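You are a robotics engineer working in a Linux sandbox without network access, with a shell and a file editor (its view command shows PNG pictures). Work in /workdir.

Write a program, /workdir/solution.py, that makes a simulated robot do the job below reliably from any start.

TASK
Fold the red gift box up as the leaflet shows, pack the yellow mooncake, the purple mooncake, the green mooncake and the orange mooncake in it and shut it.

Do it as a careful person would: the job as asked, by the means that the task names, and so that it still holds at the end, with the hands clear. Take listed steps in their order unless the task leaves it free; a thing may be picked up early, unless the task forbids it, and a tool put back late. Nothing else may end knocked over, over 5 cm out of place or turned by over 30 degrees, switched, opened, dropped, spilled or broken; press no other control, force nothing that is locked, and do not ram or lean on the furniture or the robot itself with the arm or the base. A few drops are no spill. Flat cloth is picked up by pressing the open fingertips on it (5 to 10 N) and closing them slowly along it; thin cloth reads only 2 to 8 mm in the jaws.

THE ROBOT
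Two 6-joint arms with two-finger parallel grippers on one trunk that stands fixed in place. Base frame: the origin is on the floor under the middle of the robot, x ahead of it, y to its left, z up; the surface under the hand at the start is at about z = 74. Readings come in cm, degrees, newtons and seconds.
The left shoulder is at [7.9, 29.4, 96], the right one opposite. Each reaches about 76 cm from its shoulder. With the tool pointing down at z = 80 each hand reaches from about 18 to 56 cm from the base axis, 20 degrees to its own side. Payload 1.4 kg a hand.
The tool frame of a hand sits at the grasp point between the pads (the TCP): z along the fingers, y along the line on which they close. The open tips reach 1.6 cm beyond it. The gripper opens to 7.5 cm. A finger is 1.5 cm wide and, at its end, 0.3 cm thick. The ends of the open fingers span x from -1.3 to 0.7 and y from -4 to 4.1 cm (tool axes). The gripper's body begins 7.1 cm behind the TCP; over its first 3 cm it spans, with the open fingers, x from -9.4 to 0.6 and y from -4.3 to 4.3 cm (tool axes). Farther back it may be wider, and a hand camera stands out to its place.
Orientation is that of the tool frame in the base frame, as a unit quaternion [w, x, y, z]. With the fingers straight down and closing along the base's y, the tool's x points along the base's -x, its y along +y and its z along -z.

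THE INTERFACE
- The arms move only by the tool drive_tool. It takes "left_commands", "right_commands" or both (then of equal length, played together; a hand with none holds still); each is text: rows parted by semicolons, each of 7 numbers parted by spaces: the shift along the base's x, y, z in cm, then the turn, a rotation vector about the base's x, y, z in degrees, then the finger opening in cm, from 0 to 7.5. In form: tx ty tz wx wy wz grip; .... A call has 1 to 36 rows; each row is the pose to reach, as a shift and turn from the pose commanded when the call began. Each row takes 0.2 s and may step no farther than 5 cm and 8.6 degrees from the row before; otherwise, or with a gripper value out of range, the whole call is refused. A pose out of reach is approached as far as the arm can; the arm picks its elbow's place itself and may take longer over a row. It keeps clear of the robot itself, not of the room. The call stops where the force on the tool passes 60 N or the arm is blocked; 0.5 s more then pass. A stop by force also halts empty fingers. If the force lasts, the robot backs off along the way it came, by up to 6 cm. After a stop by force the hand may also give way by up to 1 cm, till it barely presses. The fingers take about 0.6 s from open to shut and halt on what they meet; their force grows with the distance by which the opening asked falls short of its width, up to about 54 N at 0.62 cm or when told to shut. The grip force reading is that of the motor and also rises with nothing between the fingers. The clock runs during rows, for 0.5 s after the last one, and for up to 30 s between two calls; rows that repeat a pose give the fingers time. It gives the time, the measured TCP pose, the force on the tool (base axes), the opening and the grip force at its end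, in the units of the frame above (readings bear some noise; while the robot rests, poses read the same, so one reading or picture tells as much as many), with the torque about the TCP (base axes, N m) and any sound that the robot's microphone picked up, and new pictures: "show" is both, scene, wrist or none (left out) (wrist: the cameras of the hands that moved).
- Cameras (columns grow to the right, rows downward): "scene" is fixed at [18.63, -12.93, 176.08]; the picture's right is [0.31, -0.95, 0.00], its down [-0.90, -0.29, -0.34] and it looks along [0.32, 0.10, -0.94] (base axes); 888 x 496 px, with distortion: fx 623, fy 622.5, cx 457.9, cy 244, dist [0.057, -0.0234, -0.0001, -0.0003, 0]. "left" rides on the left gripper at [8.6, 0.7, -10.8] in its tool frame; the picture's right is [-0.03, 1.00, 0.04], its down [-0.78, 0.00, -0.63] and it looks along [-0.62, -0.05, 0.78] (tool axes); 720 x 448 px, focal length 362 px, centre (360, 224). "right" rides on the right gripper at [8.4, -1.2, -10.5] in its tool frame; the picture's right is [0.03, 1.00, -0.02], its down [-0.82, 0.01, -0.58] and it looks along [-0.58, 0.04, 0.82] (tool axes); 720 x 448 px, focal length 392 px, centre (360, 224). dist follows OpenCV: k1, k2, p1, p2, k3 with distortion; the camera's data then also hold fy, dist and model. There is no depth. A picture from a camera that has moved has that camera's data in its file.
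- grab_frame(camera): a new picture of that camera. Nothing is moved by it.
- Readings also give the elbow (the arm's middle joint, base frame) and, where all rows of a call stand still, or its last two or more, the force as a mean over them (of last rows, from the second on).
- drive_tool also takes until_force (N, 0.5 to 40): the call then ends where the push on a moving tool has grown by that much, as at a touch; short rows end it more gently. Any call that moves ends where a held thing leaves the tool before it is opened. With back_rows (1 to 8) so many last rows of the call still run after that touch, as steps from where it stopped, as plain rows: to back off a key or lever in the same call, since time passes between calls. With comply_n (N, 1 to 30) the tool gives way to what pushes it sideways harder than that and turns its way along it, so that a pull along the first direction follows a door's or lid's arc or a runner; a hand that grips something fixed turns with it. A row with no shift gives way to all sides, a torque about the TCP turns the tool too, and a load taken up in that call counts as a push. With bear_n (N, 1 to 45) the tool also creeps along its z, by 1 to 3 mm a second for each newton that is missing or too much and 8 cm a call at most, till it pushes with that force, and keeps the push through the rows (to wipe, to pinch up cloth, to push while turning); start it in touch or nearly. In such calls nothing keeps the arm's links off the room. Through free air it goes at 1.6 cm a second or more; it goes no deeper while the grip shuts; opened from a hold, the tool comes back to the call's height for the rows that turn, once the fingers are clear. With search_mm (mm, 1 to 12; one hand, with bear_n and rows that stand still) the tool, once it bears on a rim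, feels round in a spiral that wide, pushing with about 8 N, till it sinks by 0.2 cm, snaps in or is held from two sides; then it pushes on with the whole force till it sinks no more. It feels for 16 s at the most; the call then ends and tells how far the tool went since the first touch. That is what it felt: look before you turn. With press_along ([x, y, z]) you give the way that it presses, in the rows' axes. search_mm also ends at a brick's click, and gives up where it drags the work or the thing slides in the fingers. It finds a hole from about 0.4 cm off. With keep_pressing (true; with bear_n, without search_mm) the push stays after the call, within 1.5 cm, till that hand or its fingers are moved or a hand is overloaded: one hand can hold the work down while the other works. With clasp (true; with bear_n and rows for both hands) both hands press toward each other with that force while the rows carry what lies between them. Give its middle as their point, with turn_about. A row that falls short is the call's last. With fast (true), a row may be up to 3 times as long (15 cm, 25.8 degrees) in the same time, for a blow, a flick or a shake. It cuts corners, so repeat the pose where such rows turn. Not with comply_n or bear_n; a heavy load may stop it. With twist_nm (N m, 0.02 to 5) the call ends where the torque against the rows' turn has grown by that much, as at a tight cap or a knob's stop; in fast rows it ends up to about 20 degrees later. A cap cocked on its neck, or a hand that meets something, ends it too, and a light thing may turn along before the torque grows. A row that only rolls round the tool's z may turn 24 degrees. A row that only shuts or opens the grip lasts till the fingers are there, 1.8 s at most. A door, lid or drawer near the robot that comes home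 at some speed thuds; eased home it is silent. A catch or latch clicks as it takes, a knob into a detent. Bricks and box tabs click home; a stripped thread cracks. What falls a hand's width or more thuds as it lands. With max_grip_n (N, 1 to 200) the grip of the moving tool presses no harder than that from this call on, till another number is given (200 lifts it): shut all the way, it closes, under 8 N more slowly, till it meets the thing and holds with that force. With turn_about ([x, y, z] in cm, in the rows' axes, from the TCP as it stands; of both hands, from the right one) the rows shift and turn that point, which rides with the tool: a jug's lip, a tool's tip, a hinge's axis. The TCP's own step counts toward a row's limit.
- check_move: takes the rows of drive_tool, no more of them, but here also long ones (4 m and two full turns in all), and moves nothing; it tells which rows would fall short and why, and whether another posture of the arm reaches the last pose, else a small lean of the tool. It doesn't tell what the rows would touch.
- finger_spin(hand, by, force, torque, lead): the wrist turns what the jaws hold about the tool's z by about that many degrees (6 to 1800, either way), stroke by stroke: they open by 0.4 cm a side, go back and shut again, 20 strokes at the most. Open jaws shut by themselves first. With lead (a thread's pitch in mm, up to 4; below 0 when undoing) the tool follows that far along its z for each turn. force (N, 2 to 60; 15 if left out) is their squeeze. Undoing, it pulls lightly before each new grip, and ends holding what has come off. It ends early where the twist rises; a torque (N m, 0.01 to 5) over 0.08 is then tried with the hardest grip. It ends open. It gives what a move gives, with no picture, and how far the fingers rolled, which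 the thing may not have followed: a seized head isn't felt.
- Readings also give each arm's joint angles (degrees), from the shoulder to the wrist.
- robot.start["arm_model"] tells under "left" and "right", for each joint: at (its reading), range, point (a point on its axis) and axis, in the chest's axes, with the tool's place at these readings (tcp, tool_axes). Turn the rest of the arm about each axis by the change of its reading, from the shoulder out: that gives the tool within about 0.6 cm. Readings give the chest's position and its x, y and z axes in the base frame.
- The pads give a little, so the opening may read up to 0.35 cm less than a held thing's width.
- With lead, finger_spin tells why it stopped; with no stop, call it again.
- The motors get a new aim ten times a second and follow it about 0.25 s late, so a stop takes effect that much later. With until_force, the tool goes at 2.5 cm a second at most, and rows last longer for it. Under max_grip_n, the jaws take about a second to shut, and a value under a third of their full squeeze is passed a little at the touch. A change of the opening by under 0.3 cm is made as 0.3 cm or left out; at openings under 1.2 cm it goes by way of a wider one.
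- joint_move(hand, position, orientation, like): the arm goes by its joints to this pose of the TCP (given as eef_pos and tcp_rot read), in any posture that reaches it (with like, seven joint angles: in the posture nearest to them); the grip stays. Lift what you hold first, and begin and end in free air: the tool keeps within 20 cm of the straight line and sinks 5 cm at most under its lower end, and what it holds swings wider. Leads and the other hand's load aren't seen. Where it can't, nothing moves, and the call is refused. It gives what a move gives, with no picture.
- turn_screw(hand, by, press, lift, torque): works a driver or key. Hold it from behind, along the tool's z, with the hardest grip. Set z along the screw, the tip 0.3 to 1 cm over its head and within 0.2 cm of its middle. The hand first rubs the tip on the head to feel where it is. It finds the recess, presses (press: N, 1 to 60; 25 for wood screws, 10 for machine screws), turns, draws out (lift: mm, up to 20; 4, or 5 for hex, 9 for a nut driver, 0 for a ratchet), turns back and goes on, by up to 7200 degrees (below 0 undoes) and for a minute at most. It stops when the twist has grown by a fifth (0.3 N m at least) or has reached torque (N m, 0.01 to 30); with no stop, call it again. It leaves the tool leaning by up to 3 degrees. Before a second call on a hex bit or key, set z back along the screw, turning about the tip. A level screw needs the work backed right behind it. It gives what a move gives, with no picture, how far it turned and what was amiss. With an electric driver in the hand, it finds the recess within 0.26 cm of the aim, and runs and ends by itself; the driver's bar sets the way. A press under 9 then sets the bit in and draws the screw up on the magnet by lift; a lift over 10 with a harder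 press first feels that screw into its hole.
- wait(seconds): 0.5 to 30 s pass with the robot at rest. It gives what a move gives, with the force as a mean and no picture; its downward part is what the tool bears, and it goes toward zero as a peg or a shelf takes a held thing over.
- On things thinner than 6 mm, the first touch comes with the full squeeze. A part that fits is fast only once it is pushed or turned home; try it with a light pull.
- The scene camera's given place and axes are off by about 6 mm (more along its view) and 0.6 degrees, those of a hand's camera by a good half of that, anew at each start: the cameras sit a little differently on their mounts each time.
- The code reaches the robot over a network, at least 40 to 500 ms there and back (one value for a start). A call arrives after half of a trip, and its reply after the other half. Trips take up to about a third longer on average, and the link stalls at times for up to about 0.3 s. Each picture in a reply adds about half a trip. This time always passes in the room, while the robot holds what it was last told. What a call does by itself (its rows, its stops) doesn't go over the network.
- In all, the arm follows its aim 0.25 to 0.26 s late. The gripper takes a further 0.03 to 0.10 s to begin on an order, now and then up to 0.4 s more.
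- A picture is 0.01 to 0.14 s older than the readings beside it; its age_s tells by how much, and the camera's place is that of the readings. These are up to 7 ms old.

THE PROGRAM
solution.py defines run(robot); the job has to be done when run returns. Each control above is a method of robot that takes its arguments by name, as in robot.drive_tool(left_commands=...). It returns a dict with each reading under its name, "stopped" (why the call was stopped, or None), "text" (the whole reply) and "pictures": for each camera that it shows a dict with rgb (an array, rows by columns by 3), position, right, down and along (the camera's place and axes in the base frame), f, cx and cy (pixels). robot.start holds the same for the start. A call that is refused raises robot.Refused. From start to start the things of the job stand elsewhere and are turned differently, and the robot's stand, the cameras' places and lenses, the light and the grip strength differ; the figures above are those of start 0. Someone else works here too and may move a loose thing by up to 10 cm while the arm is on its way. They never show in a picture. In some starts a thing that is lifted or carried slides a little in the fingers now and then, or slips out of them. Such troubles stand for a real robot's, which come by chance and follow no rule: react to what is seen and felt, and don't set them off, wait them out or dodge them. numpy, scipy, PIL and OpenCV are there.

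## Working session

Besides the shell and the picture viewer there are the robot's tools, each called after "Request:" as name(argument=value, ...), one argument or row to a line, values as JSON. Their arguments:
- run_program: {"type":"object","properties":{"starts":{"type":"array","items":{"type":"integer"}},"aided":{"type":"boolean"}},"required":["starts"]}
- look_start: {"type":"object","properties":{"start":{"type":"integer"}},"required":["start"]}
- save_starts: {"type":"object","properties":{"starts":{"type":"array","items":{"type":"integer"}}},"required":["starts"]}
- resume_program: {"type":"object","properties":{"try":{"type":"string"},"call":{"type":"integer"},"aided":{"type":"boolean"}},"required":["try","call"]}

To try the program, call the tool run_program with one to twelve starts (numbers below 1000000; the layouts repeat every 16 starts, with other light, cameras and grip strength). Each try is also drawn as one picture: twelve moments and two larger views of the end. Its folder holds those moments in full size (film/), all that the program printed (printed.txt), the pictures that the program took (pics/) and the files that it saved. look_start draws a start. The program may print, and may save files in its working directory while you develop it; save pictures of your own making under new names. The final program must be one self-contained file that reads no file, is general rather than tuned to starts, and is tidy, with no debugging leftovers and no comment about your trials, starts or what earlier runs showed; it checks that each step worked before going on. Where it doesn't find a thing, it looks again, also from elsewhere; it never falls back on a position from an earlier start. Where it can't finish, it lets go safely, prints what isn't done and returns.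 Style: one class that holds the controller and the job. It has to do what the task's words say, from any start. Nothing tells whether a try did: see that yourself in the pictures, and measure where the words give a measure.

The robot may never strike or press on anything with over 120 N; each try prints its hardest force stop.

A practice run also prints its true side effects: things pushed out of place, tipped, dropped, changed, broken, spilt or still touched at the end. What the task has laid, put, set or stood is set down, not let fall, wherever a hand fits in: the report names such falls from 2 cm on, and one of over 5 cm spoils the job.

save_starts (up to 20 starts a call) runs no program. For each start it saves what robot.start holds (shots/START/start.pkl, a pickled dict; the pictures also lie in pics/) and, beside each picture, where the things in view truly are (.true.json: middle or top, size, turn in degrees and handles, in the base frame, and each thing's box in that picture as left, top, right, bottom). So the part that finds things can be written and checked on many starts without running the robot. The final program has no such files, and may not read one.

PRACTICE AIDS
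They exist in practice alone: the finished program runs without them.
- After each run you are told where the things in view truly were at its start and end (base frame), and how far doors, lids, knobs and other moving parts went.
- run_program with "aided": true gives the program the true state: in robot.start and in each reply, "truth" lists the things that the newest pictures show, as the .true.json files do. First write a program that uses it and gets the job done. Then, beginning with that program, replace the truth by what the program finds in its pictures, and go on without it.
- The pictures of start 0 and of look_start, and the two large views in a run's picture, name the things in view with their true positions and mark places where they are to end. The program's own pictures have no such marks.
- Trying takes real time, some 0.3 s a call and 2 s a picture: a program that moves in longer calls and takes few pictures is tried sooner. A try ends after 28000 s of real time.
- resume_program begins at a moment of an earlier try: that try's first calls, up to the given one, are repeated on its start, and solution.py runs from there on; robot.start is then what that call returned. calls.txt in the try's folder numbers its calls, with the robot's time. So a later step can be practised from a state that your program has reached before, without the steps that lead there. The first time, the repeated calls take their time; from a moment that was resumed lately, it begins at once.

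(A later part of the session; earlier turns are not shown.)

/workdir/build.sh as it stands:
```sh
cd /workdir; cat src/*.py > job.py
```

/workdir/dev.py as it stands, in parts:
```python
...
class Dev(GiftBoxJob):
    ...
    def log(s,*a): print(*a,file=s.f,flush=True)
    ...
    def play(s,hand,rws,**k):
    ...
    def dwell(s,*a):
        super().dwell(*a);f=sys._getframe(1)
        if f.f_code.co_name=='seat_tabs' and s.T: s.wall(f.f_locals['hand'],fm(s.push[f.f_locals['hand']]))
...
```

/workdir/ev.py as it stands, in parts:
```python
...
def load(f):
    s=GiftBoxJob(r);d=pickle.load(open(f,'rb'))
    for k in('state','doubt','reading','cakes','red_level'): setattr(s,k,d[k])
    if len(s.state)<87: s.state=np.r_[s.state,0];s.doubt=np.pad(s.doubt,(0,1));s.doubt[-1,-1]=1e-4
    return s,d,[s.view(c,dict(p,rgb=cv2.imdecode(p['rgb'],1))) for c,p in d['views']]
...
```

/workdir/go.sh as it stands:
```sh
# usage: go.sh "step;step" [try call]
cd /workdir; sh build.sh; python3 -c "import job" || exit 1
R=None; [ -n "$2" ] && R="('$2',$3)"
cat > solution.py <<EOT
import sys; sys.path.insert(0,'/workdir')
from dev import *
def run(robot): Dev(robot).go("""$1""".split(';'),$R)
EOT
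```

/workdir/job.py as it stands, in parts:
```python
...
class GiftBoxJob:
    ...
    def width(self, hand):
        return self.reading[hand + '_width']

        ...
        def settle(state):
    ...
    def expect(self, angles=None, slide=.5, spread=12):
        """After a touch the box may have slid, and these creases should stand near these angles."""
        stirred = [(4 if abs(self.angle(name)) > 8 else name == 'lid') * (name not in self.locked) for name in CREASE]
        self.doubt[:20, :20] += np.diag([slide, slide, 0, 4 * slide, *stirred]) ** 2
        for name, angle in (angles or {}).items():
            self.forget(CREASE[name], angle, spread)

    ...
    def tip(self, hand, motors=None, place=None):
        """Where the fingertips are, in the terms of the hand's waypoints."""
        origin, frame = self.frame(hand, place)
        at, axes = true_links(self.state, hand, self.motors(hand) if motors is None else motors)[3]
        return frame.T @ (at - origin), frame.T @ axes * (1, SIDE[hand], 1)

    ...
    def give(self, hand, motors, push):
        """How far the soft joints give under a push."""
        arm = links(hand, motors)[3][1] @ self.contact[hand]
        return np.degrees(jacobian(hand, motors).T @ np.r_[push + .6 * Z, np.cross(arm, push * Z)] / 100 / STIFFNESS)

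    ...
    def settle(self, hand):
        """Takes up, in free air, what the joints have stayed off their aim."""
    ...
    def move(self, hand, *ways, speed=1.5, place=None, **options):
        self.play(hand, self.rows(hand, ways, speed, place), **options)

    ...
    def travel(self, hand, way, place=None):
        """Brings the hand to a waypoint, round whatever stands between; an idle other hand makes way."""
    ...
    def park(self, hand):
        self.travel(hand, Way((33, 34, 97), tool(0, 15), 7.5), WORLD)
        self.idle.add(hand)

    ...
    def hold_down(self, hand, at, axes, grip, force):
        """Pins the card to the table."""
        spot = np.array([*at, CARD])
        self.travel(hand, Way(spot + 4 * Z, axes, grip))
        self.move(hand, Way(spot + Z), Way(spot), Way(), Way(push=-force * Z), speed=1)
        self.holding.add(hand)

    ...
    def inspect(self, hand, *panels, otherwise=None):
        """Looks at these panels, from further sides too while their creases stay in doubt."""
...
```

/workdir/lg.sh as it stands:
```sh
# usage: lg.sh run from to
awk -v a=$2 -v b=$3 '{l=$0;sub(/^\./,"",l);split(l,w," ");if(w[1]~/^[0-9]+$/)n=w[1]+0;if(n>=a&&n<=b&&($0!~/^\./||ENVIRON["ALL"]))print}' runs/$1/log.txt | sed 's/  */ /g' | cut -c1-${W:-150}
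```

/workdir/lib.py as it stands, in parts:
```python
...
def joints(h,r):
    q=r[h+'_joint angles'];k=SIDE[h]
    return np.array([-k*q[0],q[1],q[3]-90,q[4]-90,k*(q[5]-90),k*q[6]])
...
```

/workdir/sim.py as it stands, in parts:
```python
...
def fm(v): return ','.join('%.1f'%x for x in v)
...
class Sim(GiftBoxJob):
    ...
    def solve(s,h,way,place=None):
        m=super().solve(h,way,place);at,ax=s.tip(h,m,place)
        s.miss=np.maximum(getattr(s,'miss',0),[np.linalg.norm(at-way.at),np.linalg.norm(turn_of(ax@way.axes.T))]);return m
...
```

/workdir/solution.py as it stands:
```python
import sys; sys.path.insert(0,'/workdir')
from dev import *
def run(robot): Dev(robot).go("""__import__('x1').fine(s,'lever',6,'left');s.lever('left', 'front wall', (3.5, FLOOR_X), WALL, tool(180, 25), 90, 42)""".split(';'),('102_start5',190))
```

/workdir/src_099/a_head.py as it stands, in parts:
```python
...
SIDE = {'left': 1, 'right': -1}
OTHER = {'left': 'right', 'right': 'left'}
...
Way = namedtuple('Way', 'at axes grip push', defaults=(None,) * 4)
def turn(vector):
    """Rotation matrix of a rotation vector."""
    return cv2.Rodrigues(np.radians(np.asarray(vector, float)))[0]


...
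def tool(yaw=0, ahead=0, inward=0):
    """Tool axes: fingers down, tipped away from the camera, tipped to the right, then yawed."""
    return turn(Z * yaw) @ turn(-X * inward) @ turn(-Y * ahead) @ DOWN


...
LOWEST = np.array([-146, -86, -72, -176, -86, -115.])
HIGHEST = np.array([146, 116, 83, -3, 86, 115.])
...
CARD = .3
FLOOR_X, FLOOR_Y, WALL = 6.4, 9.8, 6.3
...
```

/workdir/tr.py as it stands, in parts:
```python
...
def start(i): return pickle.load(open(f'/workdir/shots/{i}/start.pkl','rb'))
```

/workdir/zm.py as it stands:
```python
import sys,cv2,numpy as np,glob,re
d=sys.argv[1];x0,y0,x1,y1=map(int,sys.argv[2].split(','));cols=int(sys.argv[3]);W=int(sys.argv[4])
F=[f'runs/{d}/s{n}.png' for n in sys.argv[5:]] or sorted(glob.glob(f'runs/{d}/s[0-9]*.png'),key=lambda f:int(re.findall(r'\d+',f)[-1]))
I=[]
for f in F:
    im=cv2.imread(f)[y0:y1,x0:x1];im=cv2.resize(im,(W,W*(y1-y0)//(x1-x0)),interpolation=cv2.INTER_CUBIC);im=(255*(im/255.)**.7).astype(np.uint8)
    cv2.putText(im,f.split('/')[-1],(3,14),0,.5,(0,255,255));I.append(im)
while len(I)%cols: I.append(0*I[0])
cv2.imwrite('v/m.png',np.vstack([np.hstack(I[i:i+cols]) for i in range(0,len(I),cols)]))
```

View /workdir/v/m.png

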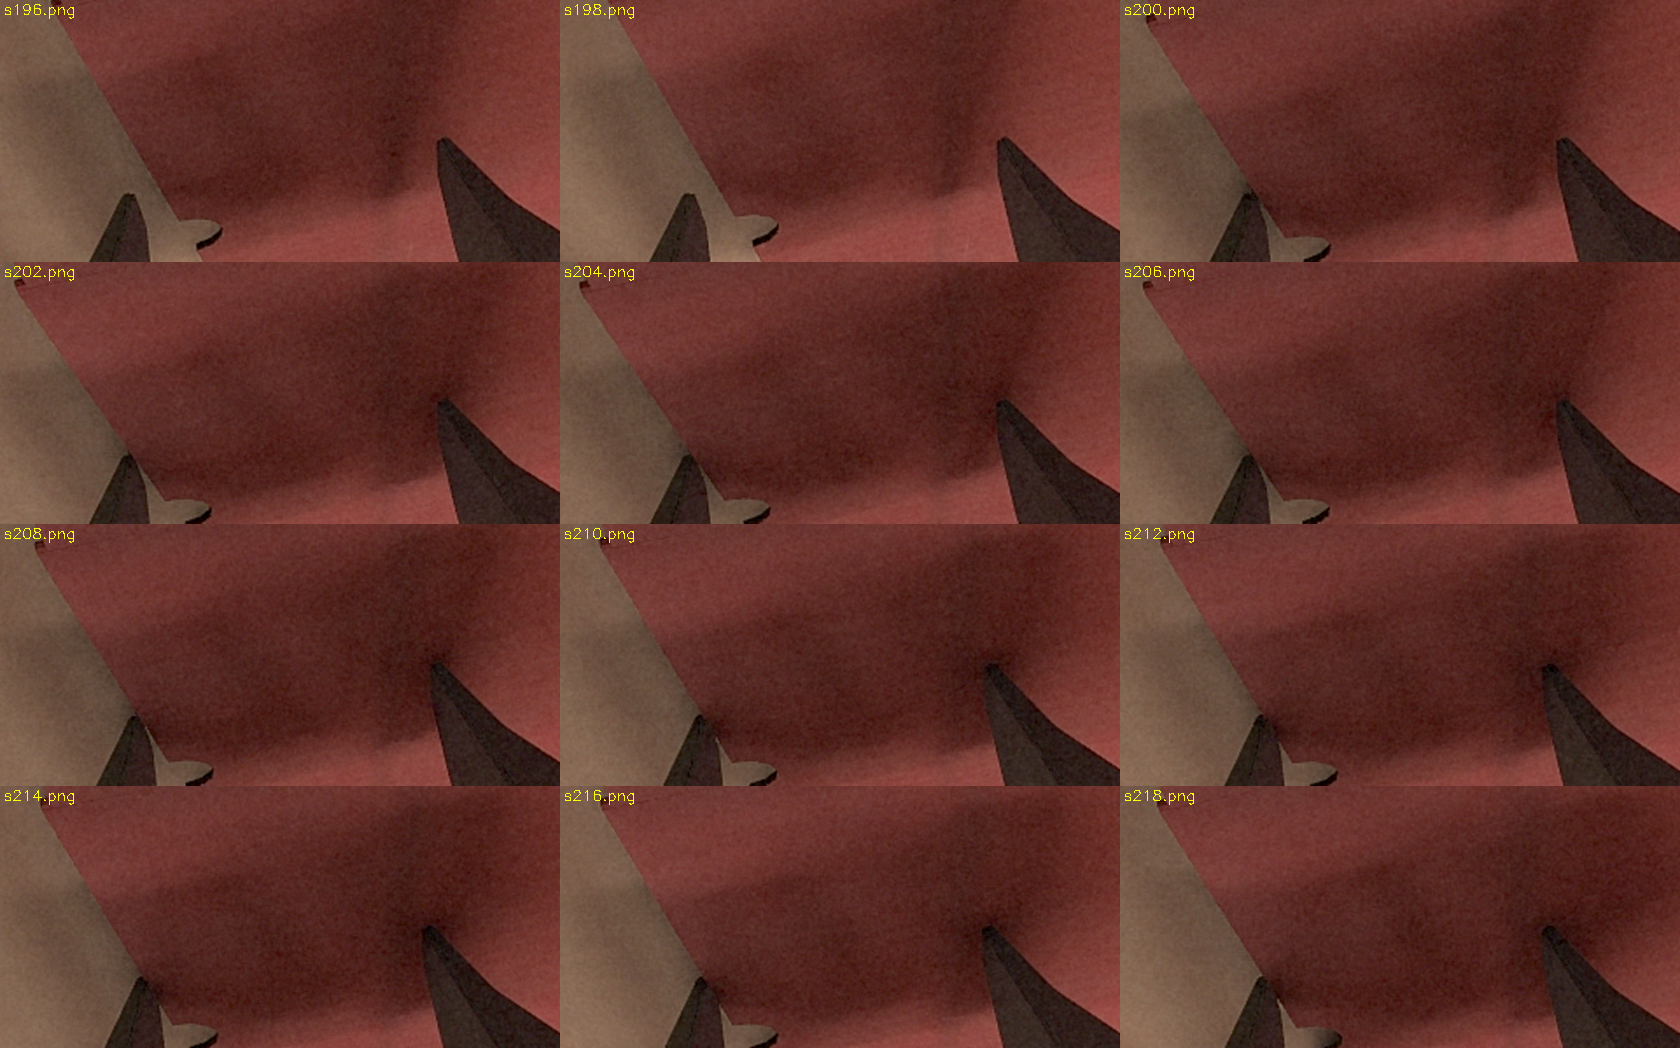

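```bash
cd /workdir && sh lg.sh 103_start5 191 235 | cut -c1-120; python3 zm.py 103_start5 200,130,520,280 3 560 216 218 220 222 225 227
```

```text
 191 p r -4.6,4.3,7.0 e 0.6,-0.1,0.6 w2.6 
 192 p r -8.1,33.5,22.5 e -0.0,-0.1,0.2 w7.5 
 193 p l -10.5,4.1,4.0 e -0.6,0.6,-0.3 w7.5 
 194 p l -10.0,3.6,1.1 e -0.1,0.1,-0.2 w7.5 
 196 p l -10.0,3.6,1.1 e -0.1,0.1,-0.2 w7.5 
 198 p l -9.9,3.5,1.3 e -0.0,-0.0,-0.0 w7.5 
 200 p l -9.6,3.3,0.5 e 0.2,-0.2,0.3 w7.5 
 202 p l -9.3,3.4,0.3 e -0.6,-0.1,0.2 w7.5 
 204 p l -9.5,3.5,0.3 e -0.2,0.0,0.0 w7.5 
 206 p l -9.8,3.8,0.1 e -0.5,0.3,-0.2 w7.4 
 208 p l -9.8,3.7,0.1 e -0.3,0.2,-0.1 w7.1 
 210 p l -9.8,3.7,0.0 e -0.2,0.2,-0.2 w6.8 
 212 p l -9.8,3.7,-0.1 e -0.1,0.2,-0.2 w6.8 
 214 p l -9.8,3.7,-0.1 e 0.1,0.2,-0.2 w6.8 
 216 p l -9.9,3.7,-0.2 e 0.2,0.2,-0.2 w6.8 
 218 p l -9.7,3.8,0.1 e -0.1,0.3,-0.3 w6.7 fw=3
 220 p l -9.2,3.8,1.0 e 0.3,0.3,-0.4 w6.1 fw=0
 222 p l -8.3,3.7,2.0 e 0.5,0.2,-0.6 w6.0 
 225 p l -9.0,3.8,1.3 e 0.3,0.3,-0.4 w6.1 
 227 p l -9.1,3.6,1.5 e 0.2,0.1,-0.1 w6.4 
 229 p l -9.7,3.5,2.0 e -0.3,0.0,0.4 w7.4 
 231 p l -11.9,3.8,7.0 e -0.3,0.3,-0.1 w7.5 
 233 p l -14.8,7.3,15.9 e -0.1,-0.2,0.3 w7.5 
 235 OBS ls 0.94 -0.3,-0.3,-0.1,0.3 bw=57 llw=24 0.5s
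END 235 t379 box(42.8 -0.3 75.0 -3 t0) yel(38.5 33.1 76.0 -167 t0) pur(34.0 -49.9 76.0 70 t0) gre(46.5 -42.4 76.0 -108 t
```

View /workdir/v/m.png

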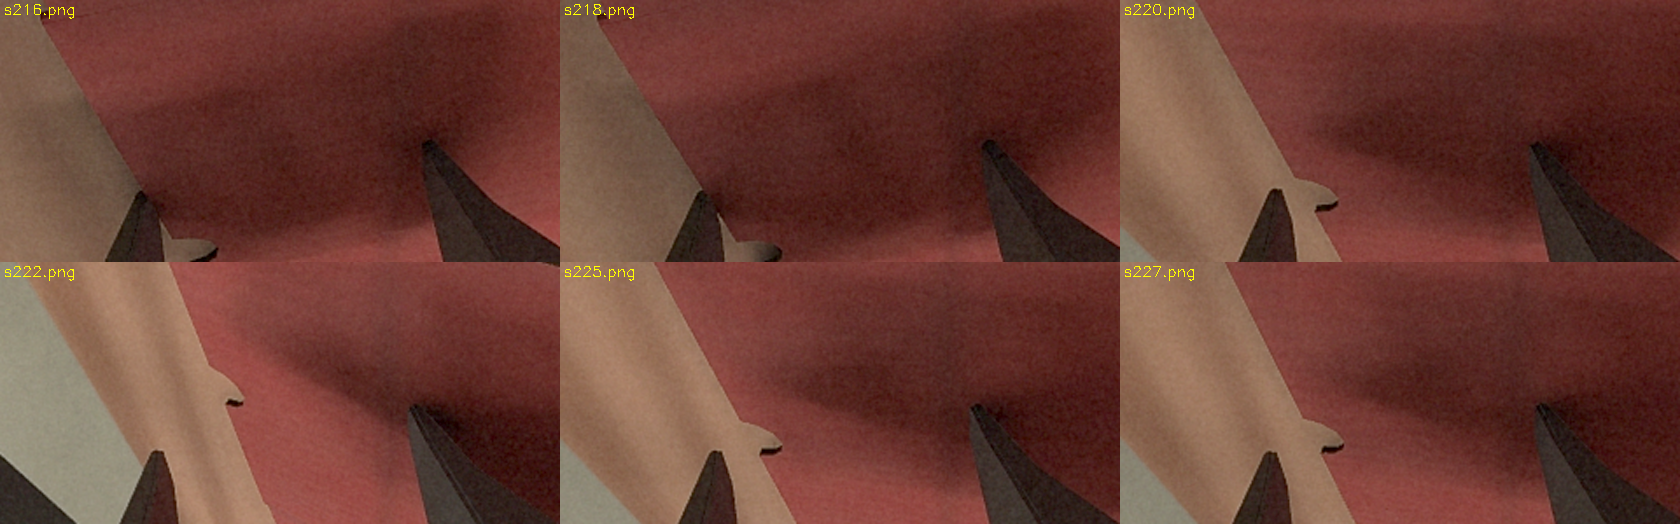

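```bash
cd /workdir && grep -n "^SPRING\|^CARD\|^FLOOR_X\|^def set_after" -A1 src/a_head.py; sed -n '/^CARD/,/^NAMES/p' src/a_head.py | cut -c1-170; cat > x2.py <<'EOF'
from dev import *
def lev(self,ahead=25,grip=10,inward=0,down=26,fast=False,most=14,hand='left',panel='front wall',spot=(4.5,FLOOR_X),length=WALL,steps=5,yaw=180):
    axes=tool(yaw,ahead);heading=90;o=[]
    def rec(): o.append('%.0f/%.2f'%(self.T[panel]['now'],self.width(hand)))
    place = self.state[:4] + (0, 0, 0, SIDE[hand] * heading)
    span, edge = min(7.5, length + 1.6), np.array([spot[0], spot[1] + length, 0])
    def tilted(angle, about, reach, **more):
        return Way(about + turn(X * angle) @ Y * reach, turn(X * angle) @ axes, **more)
    def levered(angle):
        return tilted(angle, edge - span * Y + CARD * Z, span / 2, push=(0, min(-inward, angle / 2 - 5), -down))
    self.park(OTHER[hand])
    beside = tilted(-4.5, edge + .9 * Y, -span / 2, grip=span)
    self.travel(hand, beside._replace(at=beside.at + 4 * Z), place)
    self.move(hand, Way(beside.at + Z), speed=1, place=place)
    self.settle(hand)
    self.move(hand, Way(beside.at - .15 * Z), Way(), Way(push=-3 * Z), Way(beside.at + (0, -1.2, -.15), push=(0, -2, -3)), speed=.4, place=place)
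    edge[1] = self.tip(hand, place=place)[0][1] + span / 2
    self.move(hand, tilted(-4, edge, -span / 2, push=(0, -3, -8)), Way(push=(0, -5, -down)), place=place)
    for angle in np.linspace(-3.4, -.4, steps):
        span -= .31
        rows = self.rows(hand, [tilted(angle, edge, -span / 2)] * 3, place=place)
        self.play(hand, rows + [(rows[-1][0], span, rows[-1][2])] * 3, max_grip_n=grip)
    span = self.width(hand);rec()
    for part in ([[0,4,9,most]] if fast else [np.r_[0:4:.5],[6],[9],[most]]):
        self.move(hand, *map(levered, part), place=place);rec()
    for _ in range(2): self.dwell(2);rec()
    self.move(hand, levered(2), Way(grip=span, push=-2 * Z), Way(grip=7.5, push=0 * Z),place=place)
    self.move(hand, Way(self.tip(hand, place=place)[0] + (0, 2, 5)), place=place, speed=1);rec()
    return ' '.join(o)
def many(s,*K):
    for k in K: s.log('RES',k,lev(s,**k))
EOF
sh go.sh "__import__('x2').many(s,{},dict(fast=1),dict(grip=18),dict(inward=5),dict(ahead=12),dict(ahead=0),dict(grip=5),dict(ahead=35))" 102_start5 190
```

```text
151:CARD = .3
152:FLOOR_X, FLOOR_Y, WALL = 6.4, 9.8, 6.3
153-EAR_Y, EAR, WALL_TOP, FLAP = 9.5, 6., .7, 13.1
--
156:SPRING = .022       # N cm for each cm of a crease and each degree beyond its angle of rest
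157-Panel = namedtuple('Panel', 'parent pivot axis outline')
--
160:def set_after(angle):
161-    """The angle to which a crease springs back after it has been held at this one."""
CARD = .3
FLOOR_X, FLOOR_Y, WALL = 6.4, 9.8, 6.3
EAR_Y, EAR, WALL_TOP, FLAP = 9.5, 6., .7, 13.1
LID_Y, LID, WING, TUCK = 8.76, 12.5, 5.35, 5.8
RIDGE = FLOOR_X + WALL + LID
SPRING = .022       # N cm for each cm of a crease and each degree beyond its angle of rest
Panel = namedtuple('Panel', 'parent pivot axis outline')


def set_after(angle):
    """The angle to which a crease springs back after it has been held at this one."""
    return .62 * (angle - 10)


def cut_blank():
    """The panels as they lie flat, each hinged to its parent."""
    panels = {}

    def add(name, parent, pivot, away, outline):
        panels[name] = Panel(parent, np.array([*pivot, CARD / 2]), np.cross(away, Z), np.array(outline))

    def both(half):
        return half + [(x, -y) for x, y in reversed(half)]

    top, end = FLOOR_X + WALL, FLOOR_X + WALL + LID
    add('floor', None, (0, 0), X, both([(-FLOOR_X, FLOOR_Y), (FLOOR_X, FLOOR_Y)]))
    for wall, e in (('front', -1), ('back', 1)):
        add(wall + ' wall', 'floor', (e * FLOOR_X, 0), e * X, both([(e * FLOOR_X, EAR_Y), (e * top, EAR_Y)]))
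    add('lid', 'back wall', (top, 0), X, both([(top, LID_Y), (end, LID_Y)]))
    corner = [(end + TUCK - 2.8 + 2.8 * sin(a), 5.45 + 2.8 * cos(a)) for a in (0, 30, 60, 90)]
    add('tuck flap', 'lid', (end, 0), X, both([(end, 8.25)] + corner))
    ear = np.array([(6.7, EAR_Y), (6.7, EAR_Y + EAR), (10.8, EAR_Y + EAR), (12.2, 13.2), (12.4, EAR_Y)])
    wing = np.array([(13, LID_Y), (13.2, 9.7), (13.9, 10.9), (15.2, 12.3),
                     (18.1, LID_Y + WING), (22.6, LID_Y + WING), (24.6, LID_Y)])
    creases = FLOOR_Y + np.array([0, WALL, WALL + WALL_TOP, FLAP])
    strips = (('outer wall', FLOOR_X, FLOOR_X), ('wall top', 6.05, 6.05), ('inner wall', 6.05, 5.8))
    for side, k in SIDE.items():
        for wall, e in (('front', -1), ('back', 1)):
            add(f'{side} {wall} ear', wall + ' wall', (0, k * EAR_Y), k * Y, ear * (e, k))
        add(side + ' lid wing', 'lid', (0, k * LID_Y), k * Y, wing * (1, k))
        parent = 'floor'
        for (name, a, b), near, far in zip(strips, k * creases, k * creases[1:]):
            add(f'{side} {name}', parent, (0, near), k * Y, [(-a, near), (-b, far), (b, far), (a, near)])
            parent = f'{side} {name}'
    return panels


def trace_rims(panels):
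    """Each panel's bounding lines, and points on its rim: panel, x, y, outward normal, is it a cut."""
    bounds = np.tile([0, 0, 1.], (len(panels), 10, 1))
    points = []
    for i, panel in enumerate(panels.values()):
        for j, (a, b) in enumerate(zip(panel.outline, np.roll(panel.outline, -1, 0))):
            length = np.linalg.norm(b - a)
            normal = (b - a)[::-1] * (1, -1) / length
            normal *= np.sign(normal @ (a - panel.outline.mean(0)))
            bounds[i, j] = *normal, normal @ a
            count = max(1, int(length / .7))
            points += [(i, *(a + (b - a) * (n + .5) / count), *normal) for n in range(count)]
    points = np.array(points)
    points = points[(points[:, 1] > -12) | (np.abs(points[:, 2]) > 1.3)]       # not at the thumb notch
    beyond = points[:, 1:3] + .1 * points[:, 3:]
    joined = (bounds[..., :2] @ beyond.T < bounds[..., 2:]).all(1).any(0)
    return bounds, np.c_[points, ~joined]


def dot_faces(bounds, rim):
    """Points all over the panels: the panel of each, and its place on the flat blank."""
    grid = np.mgrid[-13:32:1.2, -24:24:1.2].reshape(2, -1)
    panel, spot = np.nonzero((bounds[..., :2] @ grid < bounds[..., 2:]).all(1))
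    return np.r_[panel, rim[:, 0].astype(int)], np.r_[grid.T[spot], rim[:, 1:3]]


PANELS = cut_blank()
NAMES = list(PANELS)
```

Request:
resume_program(
  try="102_start5",
  call=190,
  aided=true,
)

```text
start 5: the program ran to its end; ended at 643 s after 164 calls; force stops 0; side effects: none; picture: runs/104_start5/film.png
truly, at the start (base frame, cm): red gift box middle [32.4, -5.8, 75.0], turned -108.0 degrees; yellow mooncake middle [38.5, 33.1, 76.0], turned -167.0 degrees; red gift box inside top [32.7, -5.9, 75.1], turned -108.0 degrees; purple mooncake middle [34.0, -49.9, 76.0], turned 70.0 degrees; green mooncake middle [47.4, -32.9, 76.0], turned -75.0 degrees; orange mooncake middle [50.1, 15.8, 76.0], turned 141.0 degrees; red gift box left front ear middle [27.2, 8.9, 75.0], turned to -0.0 degrees (shut 90.0, open 0.0); red gift box left wall top middle [37.5, 9.9, 75.0], turned to 0.0 degrees (shut 90.0, open 0.0); red gift box left outer wall middle [36.4, 6.5, 75.0], turned to 0.0 degrees (shut 90.0, open 0.0); red gift box left inner wall middle [38.5, 13.1, 75.0], turned to 0.0 degrees (shut 90.0, open 0.0); red gift box right wall top middle [27.2, -21.5, 75.0], turned to 0.0 degrees (shut 90.0, open 0.0); red gift box right inner wall middle [26.2, -24.7, 75.0], turned to 0.0 degrees (shut 90.0, open 0.0); red gift box right outer wall middle [28.3, -18.2, 75.0], turned to 0.0 degrees (shut 90.0, open 0.0); red gift box right back ear middle [37.5, -20.5, 75.0], turned to 0.0 degrees (shut 90.0, open 0.0); red gift box left back ear middle [45.1, 3.0, 75.0], turned to 0.0 degrees (shut 90.0, open 0.0); red gift box front wall middle [23.3, -2.9, 75.0], turned to 0.0 degrees (shut 90.0, open 0.0)
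truly, at the end (base frame, cm): red gift box middle [43.1, -0.3, 75.0], turned -94.0 degrees; yellow mooncake middle [38.5, 33.1, 76.0], turned -167.0 degrees; red gift box inside top [43.5, -0.4, 75.1], turned -94.0 degrees; purple mooncake middle [34.0, -49.9, 76.0], turned 70.0 degrees; green mooncake middle [46.5, -42.4, 76.0], turned -108.0 degrees; orange mooncake middle [50.1, 34.3, 76.0], turned 95.0 degrees; red gift box front wall middle [33.6, 0.2, 75.1], turned to 2.3 degrees (shut 90.0, open 0.0); red gift box left outer wall middle [43.9, 12.6, 75.0], turned to 0.0 degrees (shut 90.0, open 0.0); red gift box left wall top middle [44.1, 16.1, 75.0], turned to -0.0 degrees (shut 90.0, open 0.0); red gift box right front ear middle [32.9, -12.1, 75.1], turned to 0.1 degrees (shut 90.0, open 0.0); red gift box left inner wall middle [44.3, 19.5, 75.0], turned to -0.0 degrees (shut 90.0, open 0.0); red gift box back wall middle [51.2, -0.8, 77.6], turned to 57.5 degrees (shut 90.0, open 0.0); red gift box left back ear middle [51.8, 11.5, 77.5], turned to 0.9 degrees (shut 90.0, open 0.0); red gift box right outer wall middle [42.3, -13.3, 75.0], turned to 0.0 degrees (shut 90.0, open 0.0); red gift box left lid wing middle [56.1, 9.7, 86.2], turned to 24.8 degrees (shut 90.0, open 0.0); red gift box right wall top middle [42.0, -16.8, 75.0], turned to 0.0 degrees (shut 90.0, open 0.0)
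truly, parts that move: red gift box left front ear turns from 90 (shut) to 0 (open) degrees: -0 at the start, -0 to -0 on the way, 0 at the end; red gift box left wall top turns from 90 (shut) to 0 (open) degrees: 0 at the start, 0 to 0 on the way, -0 at the end; red gift box left outer wall turns from 90 (shut) to 0 (open) degrees: 0 at the start, 0 to 0 on the way, 0 at the end; red gift box left inner wall turns from 90 (shut) to 0 (open) degrees: 0 at the start, 0 to 0 on the way, -0 at the end; red gift box right wall top turns from 90 (shut) to 0 (open) degrees: 0 at the start, 0 to 0 on the way, 0 at the end; red gift box right inner wall turns from 90 (shut) to 0 (open) degrees: 0 at the start, 0 to 0 on the way, -0 at the end; red gift box right outer wall turns from 90 (shut) to 0 (open) degrees: 0 at the start, 0 to 0 on the way, 0 at the end; red gift box right back ear turns from 90 (shut) to 0 (open) degrees: 0 at the start, 0 to 0 on the way, 0 at the end
```

```bash
cd /workdir && grep -h "RES\|EXC" runs/104*/log.txt | cut -c1-200
```

```text
RES {} 0/6.66 4/6.64 6/6.64 0/6.08 0/6.06 0/6.08 0/6.08 0/7.50
RES {'fast': 1} 0/6.70 0/6.14 0/5.78 0/5.78 -0/7.50
RES {'grip': 18} 0/6.16 3/6.14 6/6.12 8/6.12 2/5.92 0/5.84 0/5.84 0/7.50
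RES {'inward': 5} 0/6.14 3/6.12 5/6.12 8/6.12 12/6.08 12/6.08 12/6.08 0/7.50
RES {'ahead': 12} 0/6.40 3/6.40 6/6.38 8/6.14 13/6.12 0/5.92 0/5.92 -0/7.50
RES {'ahead': 0} 0/7.00 4/7.00 7/6.80 10/6.76 16/6.74 16/6.74 16/6.72 3/7.48
RES {'grip': 5} 3/6.14 6/6.14 8/6.12 11/6.12 15/6.14 14/6.12 14/6.12 2/7.50
RES {'ahead': 35} 2/6.08 4/5.88 6/5.88 8/5.88 1/5.72 1/5.96 1/5.96 2/7.50
```

```bash
cd /workdir && sed -n 135,148p src/a_head.py; cat > t37.py <<'EOF'
from sim import *
s=Sim()
for z in (73.2,75):
  for x,y,hd in ((40,0,0),(42,2,0),(44,2,0),(46,2,0),(44,-3,0),(43,4,-12),(42,-6,9)):
    s.state[:4]=x,y,z,hd;o=[]
    for ahead,sp in ((25,3.5),(12,3.5),(4,3.5),(4,7),(4,-4)):
        place=s.state[:4]+(0,0,0,90)
        for a in range(0,60):
            w=Way(np.array([sp,6,.3])+turn(X*a)@Y*3.3,turn(X*a)@tool(180,ahead),6.6);m=s.solve('left',w,place);g=s.give('left',m,-26*Z)
            if ((m+g>HIGHEST+2)|(m>=HIGHEST)|(m<=LOWEST)).any(): break
        o.append('%d:%d(%.0f)'%(ahead,a,g[3]))
    print(z,x,y,hd,*o)
print([ (j['range']) for j in tr.start(0)['arm_model']['left']['joints']] if 'joints' in tr.start(0)['arm_model']['left'] else tr.start(0)['arm_model']['left'].keys())
EOF
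python3 t37.py 2>&1 | cut -c1-200 | tail -20
```

```text
    weight = np.array([1, 1, 1, 3, 3, 3.])
    for _ in range(15):
        at, has = links(hand, joints + offsets)[3]
        miss = np.r_[tip - at, cv2.Rodrigues(axes @ has.T)[0][:, 0]] * weight
        slope = jacobian(hand, joints + offsets) * weight[:, None]
        for _ in range(3):
            step = np.degrees(np.linalg.solve(slope.T @ slope + .3 * np.eye(6), slope.T @ miss))
            slope[:, ((joints <= LOWEST) & (step < 0)) | ((joints >= HIGHEST) & (step > 0))] = 0
        joints = np.clip(joints + step / max(1, np.abs(step).max() / 15), LOWEST, HIGHEST)
        if np.abs(step).max() < .05:
            break
    return joints


73.2 40 0 0 25:51(-21) 12:44(-21) 4:39(-21) 4:41(-23) 4:30(-16)
73.2 42 2 0 25:48(-21) 12:41(-21) 4:37(-21) 4:40(-23) 4:29(-16)
73.2 44 2 0 25:45(-20) 12:38(-20) 4:34(-20) 4:36(-21) 4:26(-14)
73.2 46 2 0 25:41(-18) 12:35(-18) 4:31(-18) 4:33(-20) 4:22(-13)
73.2 44 -3 0 25:43(-17) 12:35(-16) 4:29(-16) 4:33(-19) 4:16(-10)
73.2 43 4 -12 25:40(-21) 12:36(-21) 4:34(-21) 4:36(-22) 4:30(-18)
73.2 42 -6 9 25:53(-16) 12:40(-15) 4:31(-15) 4:37(-18) 4:8(-6)
75 40 0 0 25:50(-21) 12:42(-21) 4:38(-21) 4:40(-22) 4:29(-15)
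75 42 2 0 25:47(-21) 12:40(-20) 4:36(-20) 4:38(-22) 4:28(-15)
75 44 2 0 25:44(-19) 12:37(-19) 4:33(-19) 4:35(-21) 4:25(-14)
75 46 2 0 25:40(-18) 12:34(-17) 4:30(-17) 4:32(-19) 4:21(-12)
75 44 -3 0 25:42(-16) 12:34(-16) 4:28(-16) 4:32(-18) 4:16(-9)
75 43 4 -12 25:38(-20) 12:35(-20) 4:33(-20) 4:34(-21) 4:29(-18)
75 42 -6 9 25:52(-16) 12:39(-15) 4:30(-15) 4:36(-18) 4:7(-5)
dict_keys(['at', 'range', 'point', 'axis', 'slides', 'tcp', 'tool_axes'])
```

```bash
cd /workdir && N=$(grep -m1 "^-- fold the front wall" runs/102_start6/log.txt | awk '{print $6}'); echo $N; sed -i 's/\[np.r_\[0:4:.5\],\[6\],\[9\],\[most\]\]/[np.r_[0:4:.5],[6],np.linspace(7,most,1+most\/\/4)]/; s/spot=(4.5,FLOOR_X)/spot=(6.5,FLOOR_X)/; s/^    return . ..join(o)/    return " ".join(o),fm(self.T["red gift box"]["centre"])/; s/s.log(.RES.,k,lev(s,\*\*k))/s.log("RES",k,lev(s,**k));s.expect(slide=2);s.inspect("left","front wall")/' x2.py; sh go.sh "__import__('x2').many(s,dict(ahead=25,most=9),dict(ahead=4,most=9),dict(ahead=0,most=9),dict(ahead=4,most=9,down=18),dict(ahead=4,most=9,down=18,grip=7),dict(ahead=4,most=34,down=20))" 102_start6 $N
```

```text
249
```

Request:
resume_program(
  try="102_start6",
  call=249,
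  aided=true,
)

```text
start 6: the program ran to its end; ended at 676 s after 139 calls; force stops 0; side effects: none; picture: runs/105_start6/film.png
truly, at the start (base frame, cm): red gift box middle [45.2, 13.5, 73.2], turned -53.0 degrees; yellow mooncake middle [69.6, -20.7, 74.2], turned 40.0 degrees; red gift box inside top [45.5, 13.8, 73.4], turned -53.0 degrees; purple mooncake middle [53.0, 46.9, 74.2], turned -135.0 degrees; green mooncake middle [58.6, -10.8, 74.2], turned 88.0 degrees; orange mooncake middle [39.5, 40.7, 74.2], turned -163.0 degrees; red gift box left inner wall middle [33.1, 29.3, 73.2], turned to 0.0 degrees (shut 90.0, open 0.0); red gift box left wall top middle [35.2, 26.6, 73.2], turned to 0.0 degrees (shut 90.0, open 0.0); red gift box left outer wall middle [37.3, 23.8, 73.2], turned to 0.0 degrees (shut 90.0, open 0.0); red gift box left back ear middle [45.2, 29.1, 73.2], turned to 0.0 degrees (shut 90.0, open 0.0); red gift box left front ear middle [30.2, 17.6, 73.2], turned to -0.0 degrees (shut 90.0, open 0.0); red gift box left lid wing middle [53.6, 33.9, 73.2], turned to 0.0 degrees (shut 90.0, open 0.0)
truly, at the end (base frame, cm): red gift box middle [55.6, 1.5, 73.2], turned -92.0 degrees; yellow mooncake middle [55.1, -34.0, 74.2], turned -6.0 degrees; red gift box inside top [56.0, 1.5, 73.4], turned -92.0 degrees; purple mooncake middle [39.2, 55.0, 74.2], turned -143.0 degrees; green mooncake middle [65.9, -29.8, 74.2], turned 1.0 degrees; orange mooncake middle [28.2, 58.1, 74.2], turned -129.0 degrees; red gift box left front ear middle [46.7, 14.2, 73.2], turned to 0.1 degrees (shut 90.0, open 0.0); red gift box front wall middle [46.1, 1.9, 73.2], turned to -0.0 degrees (shut 90.0, open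 0.0); red gift box left outer wall middle [56.2, 14.5, 73.2], turned to 0.0 degrees (shut 90.0, open 0.0); red gift box left wall top middle [56.3, 18.0, 73.2], turned to -0.0 degrees (shut 90.0, open 0.0); red gift box left inner wall middle [56.4, 21.4, 73.2], turned to -0.0 degrees (shut 90.0, open 0.0); red gift box right front ear middle [45.7, -10.5, 73.2], turned to 0.4 degrees (shut 90.0, open 0.0); red gift box left back ear middle [64.0, 13.5, 75.9], turned to 1.0 degrees (shut 90.0, open 0.0); red gift box left lid wing middle [68.0, 11.9, 84.7], turned to 22.5 degrees (shut 90.0, open 0.0); red gift box back wall middle [63.6, 1.2, 76.0], turned to 60.6 degrees (shut 90.0, open 0.0); red gift box lid middle [68.2, 1.0, 84.1], turned to -0.4 degrees (shut 90.0, open 0.0)
truly, parts that move: red gift box left inner wall turns from 90 (shut) to 0 (open) degrees: 0 at the start, 0 to 0 on the way, -0 at the end; red gift box left wall top turns from 90 (shut) to 0 (open) degrees: 0 at the start, 0 to 0 on the way, -0 at the end; red gift box left outer wall turns from 90 (shut) to 0 (open) degrees: 0 at the start, 0 to 0.1 on the way, 0 at the end; red gift box left back ear turns from 90 (shut) to 0 (open) degrees: 0 at the start, 0 to 1.1 on the way, 1 at the end; red gift box left front ear turns from 90 (shut) to 0 (open) degrees: -0 at the start, -0 to 0.1 on the way, 0.1 at the end; red gift box left lid wing turns from 90 (shut) to 0 (open) degrees: 0 at the start, 0 to 44.2 on the way, 22.5 at the end; red gift box right front ear turns from 90 (shut) to 0 (open) degrees: -0 at the start, -0 to 0.5 on the way, 0.4 at the end; red gift box back wall turns from 90 (shut) to 0 (open) degrees: -0 at the start, -0 to 123.3 on the way, 60.6 at the end
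```

```bash
cd /workdir && grep -h "RES\|EXC" runs/105*/log.txt | cut -c1-200; sh lg.sh 102_start6 245 268
```

```text
RES {'ahead': 25, 'most': 9} ('0/7.36 0/6.68 2/6.68 6/6.68 6/6.66 6/6.66 0/7.49', '47.3,3.6,73.2')
RES {'ahead': 4, 'most': 9} ('0/6.10 0/5.99 2/5.99 5/5.99 5/5.99 5/5.99 0/7.51', '48.2,3.4,73.2')
RES {'ahead': 0, 'most': 9} ('0/6.57 0/6.30 3/6.28 6/6.28 6/6.26 6/6.26 0/7.45', '50.4,2.8,73.2')
RES {'ahead': 4, 'most': 9, 'down': 18} ('-0/6.03 0/5.96 2/5.98 0/5.92 0/5.92 0/5.92 -0/7.51', '52.0,2.5,73.2')
RES {'ahead': 4, 'most': 9, 'down': 18, 'grip': 7} ('0/5.96 0/5.87 0/5.87 0/5.85 0/5.85 0/5.85 -0/7.51', '53.6,2.1,73.2')
RES {'ahead': 4, 'most': 34, 'down': 20} ('0/5.96 0/5.94 0/5.94 0/5.90 0/5.90 0/5.90 -0/7.51', '55.6,1.5,73.2')
 245 push_back l 11.2,6.9,3.9 e 0.2,-0.2,0.5 w0.0 LIM3 bw=67
 246 push_back l 12.0,17.8,6.2 e -0.1,-0.1,0.3 w0.0 LIM3 
 247 travel l 2.0,7.7,16.7 e -0.7,0.2,-0.9 w7.5 LIM34 
 249 OBS ls 0.92 0.2,-0.6,-0.2,-1.0 bw=67 llw=22 0.3s
-- fold the front wall 249 
-- fold the front wall 249 
 250 let_go r -6.1,4.7,6.9 e 0.4,-0.0,0.6 w2.6 box(45.2 3.9 73.2 -1 t0)
 253 lever l -10.2,3.6,1.0 e -0.3,0.1,-0.3 w7.5 
 254 settle l -9.4,3.2,1.5 e 0.5,-0.3,0.2 w7.5 
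 255 settle l -9.7,3.4,1.3 e 0.1,-0.1,-0.0 w7.5 
 256 settle l -9.9,3.6,1.2 e -0.0,0.1,-0.1 w7.5 
 257 lever l -8.5,3.3,0.1 e 0.2,-0.2,-0.1 w7.5 box(46.0 3.6 73.2 -1 t0)
 258 lever l -8.6,3.5,-0.1 e -0.1,-0.0,-0.4 w7.5 
 259 lever l -8.7,3.5,-0.2 e 0.0,-0.0,-0.4 w7.5 
 260 lever l -8.6,3.5,-0.1 e 0.2,-0.0,-0.3 w7.5 
 261 lever l -8.7,3.5,-0.2 e 0.3,0.0,-0.3 w7.5 
 262 lever l -8.7,3.5,-0.2 e 0.5,-0.0,-0.3 w7.5 
 263 lever l -8.6,3.5,-0.1 e 0.7,-0.0,-0.1 w7.5 
 264 lever l -4.9,3.2,1.8 e 2.7,-0.3,-1.0 w5.8 LIM4 box(48.8 3.1 73.2 -3 t0) bw=64
 266 lever l -5.5,3.1,1.1 e 2.7,-0.4,-0.7 w5.9 LIM4 
 267 lever l -7.8,3.6,2.1 e 0.4,0.1,0.3 w7.3 
 268 lever l -9.9,4.0,6.9 e -0.2,0.3,-0.2 w7.3 
```

```bash
cd /workdir && cat > t38.py <<'EOF'
from sim import *
import sys,pickle,glob
def go(run,lo,hi,who):
    s=Sim();cps=sorted(int(f[-7:-4]) for f in glob.glob('runs/%s/at???.pkl'%run));L={}
    for l in open('runs/%s/log.txt'%run):
        w=l.lstrip('.').split()
        if w and w[0].isdigit(): L[int(w[0])]=' '.join(x for x in w if re.match(r'w\d|fw=|.iw=|.lw=',x))
    for l in open('runs/%s/joints.txt'%run):
        w=l.split();n=int(w[0])
        if lo<=n<=hi and w[1]==who:
            c=[c for c in cps if c<n] or cps[:1];s.state=pickle.load(open('runs/%s/at%03d.pkl'%(run,c[-1]),'rb'))['state']
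            v=np.array(w[3:],float);o=[]
            for m in (v[:6],v[6:12]):
                at,ax=s.tip(w[2],m);o+=['%5.1f z%.2f'%(np.degrees(np.arcsin(-ax[2,1])),at[2])]
            print(n,'aim',o[0],'read',o[1],L[n])
go(sys.argv[1],int(sys.argv[2]),int(sys.argv[3]),sys.argv[4])
EOF
python3 t38.py 105_start6 249 315 lev; echo; python3 t38.py 104_start5 190 208 lev;echo;  python3 t38.py 102_start6 250 266 lever
```

```text
253 aim  -4.5 z1.33 read  -4.4 z1.15 w7.5
257 aim  -4.5 z0.18 read  -3.6 z0.16 w7.5
258 aim  -4.1 z0.30 read  -4.3 z-0.07 w7.5
259 aim  -3.4 z0.25 read  -4.2 z-0.08 w7.4
260 aim  -2.7 z0.19 read  -3.8 z-0.04 w7.4
261 aim  -2.0 z0.14 read  -3.2 z-0.12 w7.4
262 aim  -1.2 z0.10 read  -2.8 z-0.12 w7.4
263 aim  -0.5 z0.06 read  -2.1 z-0.13 w7.4
264 aim   3.4 z0.55 read  -1.0 z0.16 w6.7
265 aim   5.9 z0.71 read   1.2 z0.22 w6.7 fw=2
266 aim   9.0 z0.90 read   4.3 z0.42 w6.7 fw=6
269 aim   2.0 z0.46 read  -0.9 z0.48 w7.5 fw=0
270 aim   2.0 z5.47 read   2.0 z5.16 w7.5
276 aim  -4.5 z1.29 read  -4.6 z1.36 w7.5
281 aim  -4.5 z0.14 read  -2.0 z0.05 w7.5
282 aim  -4.0 z0.26 read  -3.2 z0.08 w7.5
283 aim  -3.4 z0.22 read  -2.4 z0.02 w7.2
284 aim  -2.6 z0.16 read  -1.5 z-0.12 w6.9
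285 aim  -1.9 z0.11 read  -1.3 z-0.13 w6.6
286 aim  -1.2 z0.06 read  -1.4 z-0.11 w6.3
287 aim  -0.4 z0.02 read  -1.3 z-0.16 w6.1
288 aim   3.5 z0.48 read  -1.0 z-0.14 w6.0
289 aim   6.0 z0.62 read   1.0 z0.01 w6.0 fw=2
290 aim   9.0 z0.78 read   3.9 z0.15 w6.0 fw=5
293 aim   2.0 z0.41 read  -0.0 z0.23 w7.5 fw=0
294 aim   2.0 z5.23 read   2.1 z4.94 w7.5
300 aim  -4.5 z1.29 read  -4.8 z1.04 w7.5
305 aim  -4.5 z0.14 read  -3.1 z0.16 w7.5
306 aim  -4.0 z0.26 read  -3.3 z0.06 w7.5
307 aim  -3.4 z0.21 read  -3.0 z0.01 w7.2
308 aim  -2.6 z0.16 read  -1.7 z-0.07 w6.9
309 aim  -1.9 z0.11 read  -1.7 z-0.15 w6.6
310 aim  -1.1 z0.06 read  -1.8 z-0.11 w6.6
311 aim  -0.4 z0.02 read  -1.7 z-0.12 w6.6
312 aim   3.5 z0.50 read  -1.6 z-0.14 w6.3
313 aim   6.0 z0.64 read   0.9 z0.01 w6.3 fw=3
314 aim   9.0 z0.81 read   3.8 z0.17 w6.3 fw=6

194 aim  -4.5 z1.30 read  -4.3 z1.18 w7.5
198 aim  -4.5 z0.14 read  -3.0 z0.29 w7.5
199 aim  -4.0 z0.26 read  -2.8 z0.05 w7.4
200 aim  -3.4 z0.21 read  -2.4 z0.05 w7.1
201 aim  -2.6 z0.16 read  -1.6 z0.00 w6.9
202 aim  -1.9 z0.11 read  -1.3 z-0.02 w6.7
203 aim  -1.1 z0.06 read  -1.0 z-0.18 w6.7
204 aim  -0.4 z0.02 read  -0.5 z-0.29 w6.7
205 aim   3.5 z0.50 read   2.7 z0.09 w6.6 fw=4
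206 aim   6.0 z0.65 read   4.9 z0.25 w6.6 fw=6
207 aim   9.0 z0.82 read   7.8 z0.45 w6.1 fw=0
208 aim  14.0 z1.11 read  12.2 z0.67 w6.1

253 aim  -4.5 z1.30 read  -4.1 z1.02 w7.5
257 aim  -4.5 z0.14 read  -4.9 z0.06 w7.5
258 aim  -4.0 z0.26 read  -4.1 z-0.15 w7.5
259 aim  -3.4 z0.21 read  -3.9 z-0.20 w7.5
260 aim  -2.6 z0.16 read  -3.9 z-0.14 w7.5
261 aim  -1.9 z0.11 read  -3.4 z-0.22 w7.5
262 aim  -1.1 z0.06 read  -3.1 z-0.21 w7.5
263 aim  -0.4 z0.02 read  -3.0 z-0.11 w7.5
264 aim  39.2 z2.79 read  31.5 z1.78 w5.8
266 aim  24.0 z1.82 read  16.2 z1.12 w5.9
```

```bash
cd /workdir && cat >> x2.py <<'EOF'
def one(self,ahead=2,force=8,lean=(-5,-5),most=9,y=3,hand='left',down=3,rate=1):
    o=[];panel='front wall'
    def rec(): o.append('%.0f'%self.T[panel]['now'] if hasattr(self,'T') else '')
    def lifted(angle,before=0,force=0):
        axes=tool(-90,ahead,np.interp(angle,(0,12),lean));spoke,_,face=(turn(Y*angle)*(-1,1,1)).T
        forward=axes[:,1]*np.sign(axes[0,1])
        return Way((-FLOOR_X,y,0)+spoke*(WALL+before)+3*forward,axes,6,-force*spoke+face*angle/25)
    b=lifted(0,1)
    self.travel(hand,b._replace(at=b.at+4*Z));self.move(hand,Way(b.at+Z),speed=1);self.settle(hand)
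    if OTHER[hand] not in self.holding or not hasattr(self,'hd'): self.hd=1;self.hold_down(OTHER[hand], (3.8, 5), tool(-90, 27, -5), 3.5, 30)
    self.move(hand,Way(b.at-.1*Z),Way(),Way(push=-down*Z),Way(b.at+(1,0,-.1),push=(2,0,-down)),Way(push=(force,0,-down)),Way(),speed=.4)
    before=self.tip(hand,self.aim[hand])[0][0]-self.tip(hand)[0][0];o.append('b%.1f'%before)
    for part in (np.arange(0,5,rate),np.linspace(5,most,2+most//4)):
        self.move(hand,*(lifted(a,before,force) for a in part));rec()
    for _ in range(2): self.dwell(2);rec()
    self.move(hand,lifted(most*.55,before,force/2),lifted(most*.5,before+1));self.move(hand,Way(self.tip(hand)[0]+(-1,0,4)));rec()
    self.expect({panel:most*.4},slide=2);self.inspect(hand,panel)
    return ' '.join(o),(fm(self.T['red gift box']['centre']),self.T['red gift box']['yaw']) if hasattr(self,'T') else ''
def many1(s,*K):
    for k in K: s.log('RES',k,one(s,**k))
EOF
python3 - <<'EOF'
from sim import *
import x2
for p in ((44,0,74,0),(41,-6,75,9)):
    s=Sim(p,bw=60,llw=25);x2.one(s,most=40,lean=(-5,-15));print(s.warn)
EOF
sh go.sh "__import__('x2').many1(s,{},dict(force=5),dict(lean=(-5,-15)),dict(ahead=12),dict(lean=(-12,-12)),dict(force=11),dict(most=38))" 102_start5 190
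```

```text
[]
[]
```

Request:
resume_program(
  try="102_start5",
  call=190,
  aided=true,
)

```text
start 5: the program ran to its end; ended at 320 s after 0 calls; force stops 0; side effects: moon box is still touched; picture: runs/106_start5/film.png
truly, at the start (base frame, cm): red gift box middle [32.4, -5.8, 75.0], turned -108.0 degrees; yellow mooncake middle [38.5, 33.1, 76.0], turned -167.0 degrees; red gift box inside top [32.7, -5.9, 75.1], turned -108.0 degrees; purple mooncake middle [34.0, -49.9, 76.0], turned 70.0 degrees; green mooncake middle [47.4, -32.9, 76.0], turned -75.0 degrees; orange mooncake middle [50.1, 15.8, 76.0], turned 141.0 degrees; red gift box left front ear middle [27.2, 8.9, 75.0], turned to -0.0 degrees (shut 90.0, open 0.0); red gift box left wall top middle [37.5, 9.9, 75.0], turned to 0.0 degrees (shut 90.0, open 0.0); red gift box left outer wall middle [36.4, 6.5, 75.0], turned to 0.0 degrees (shut 90.0, open 0.0); red gift box left inner wall middle [38.5, 13.1, 75.0], turned to 0.0 degrees (shut 90.0, open 0.0); red gift box right wall top middle [27.2, -21.5, 75.0], turned to 0.0 degrees (shut 90.0, open 0.0); red gift box right inner wall middle [26.2, -24.7, 75.0], turned to 0.0 degrees (shut 90.0, open 0.0); red gift box right outer wall middle [28.3, -18.2, 75.0], turned to 0.0 degrees (shut 90.0, open 0.0); red gift box right back ear middle [37.5, -20.5, 75.0], turned to 0.0 degrees (shut 90.0, open 0.0); red gift box left back ear middle [45.1, 3.0, 75.0], turned to 0.0 degrees (shut 90.0, open 0.0); red gift box front wall middle [23.3, -2.9, 75.0], turned to 0.0 degrees (shut 90.0, open 0.0)
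truly, at the end (base frame, cm): red gift box middle [42.7, -0.3, 75.0], turned -93.0 degrees; yellow mooncake middle [38.5, 33.1, 76.0], turned -167.0 degrees; red gift box inside top [43.1, -0.3, 75.1], turned -93.0 degrees; purple mooncake middle [34.0, -49.9, 76.0], turned 70.0 degrees; green mooncake middle [46.5, -42.4, 76.0], turned -108.0 degrees; orange mooncake middle [50.1, 34.3, 76.0], turned 95.0 degrees; red gift box front wall middle [33.2, 0.2, 75.0], turned to 0.0 degrees (shut 90.0, open 0.0); red gift box right outer wall middle [42.1, -13.3, 75.0], turned to 0.0 degrees (shut 90.0, open 0.0); red gift box right front ear middle [32.7, -12.2, 75.0], turned to 0.2 degrees (shut 90.0, open 0.0); red gift box back wall middle [50.8, -0.7, 77.7], turned to 58.7 degrees (shut 90.0, open 0.0); red gift box left lid wing middle [55.3, 10.0, 86.3], turned to 24.8 degrees (shut 90.0, open 0.0); red gift box right wall top middle [41.9, -16.8, 75.0], turned to 0.0 degrees (shut 90.0, open 0.0); red gift box right back ear middle [50.1, -13.0, 77.6], turned to 0.0 degrees (shut 90.0, open 0.0); red gift box lid middle [55.6, -0.9, 85.7], turned to 0.1 degrees (shut 90.0, open 0.0); red gift box tuck flap middle [60.3, -1.1, 93.4], turned to 0.1 degrees (shut 90.0, open 0.0); red gift box right inner wall middle [41.8, -20.2, 75.0], turned to 0.0 degrees (shut 90.0, open 0.0)
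truly, parts that move: red gift box left front ear turns from 90 (shut) to 0 (open) degrees: -0 at the start, -0 to -0 on the way, -0 at the end; red gift box left wall top turns from 90 (shut) to 0 (open) degrees: 0 at the start, 0 to 0 on the way, 0 at the end; red gift box left outer wall turns from 90 (shut) to 0 (open) degrees: 0 at the start, 0 to 0 on the way, 0 at the end; red gift box left inner wall turns from 90 (shut) to 0 (open) degrees: 0 at the start, 0 to 0 on the way, 0 at the end; red gift box right wall top turns from 90 (shut) to 0 (open) degrees: 0 at the start, 0 to 0 on the way, 0 at the end; red gift box right inner wall turns from 90 (shut) to 0 (open) degrees: 0 at the start, 0 to 0 on the way, 0 at the end; red gift box right outer wall turns from 90 (shut) to 0 (open) degrees: 0 at the start, 0 to 0 on the way, 0 at the end; red gift box right back ear turns from 90 (shut) to 0 (open) degrees: 0 at the start, 0 to 0 on the way, 0 at the end
```

```bash
cd /workdir && grep -h "RES\|EXC\|!!" runs/106*/log.txt | cut -c1-200; sh go.sh "__import__('x2').many1(s,{},dict(force=5),dict(lean=(-5,-15)),dict(ahead=12),dict(lean=(-12,-12)),dict(force=11),dict(most=38))" 102_start6 249
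```

```text
EXC Unfinished('the left hand has no free way') [('many1', 51), ('one', 40), ('travel', 942)]
```

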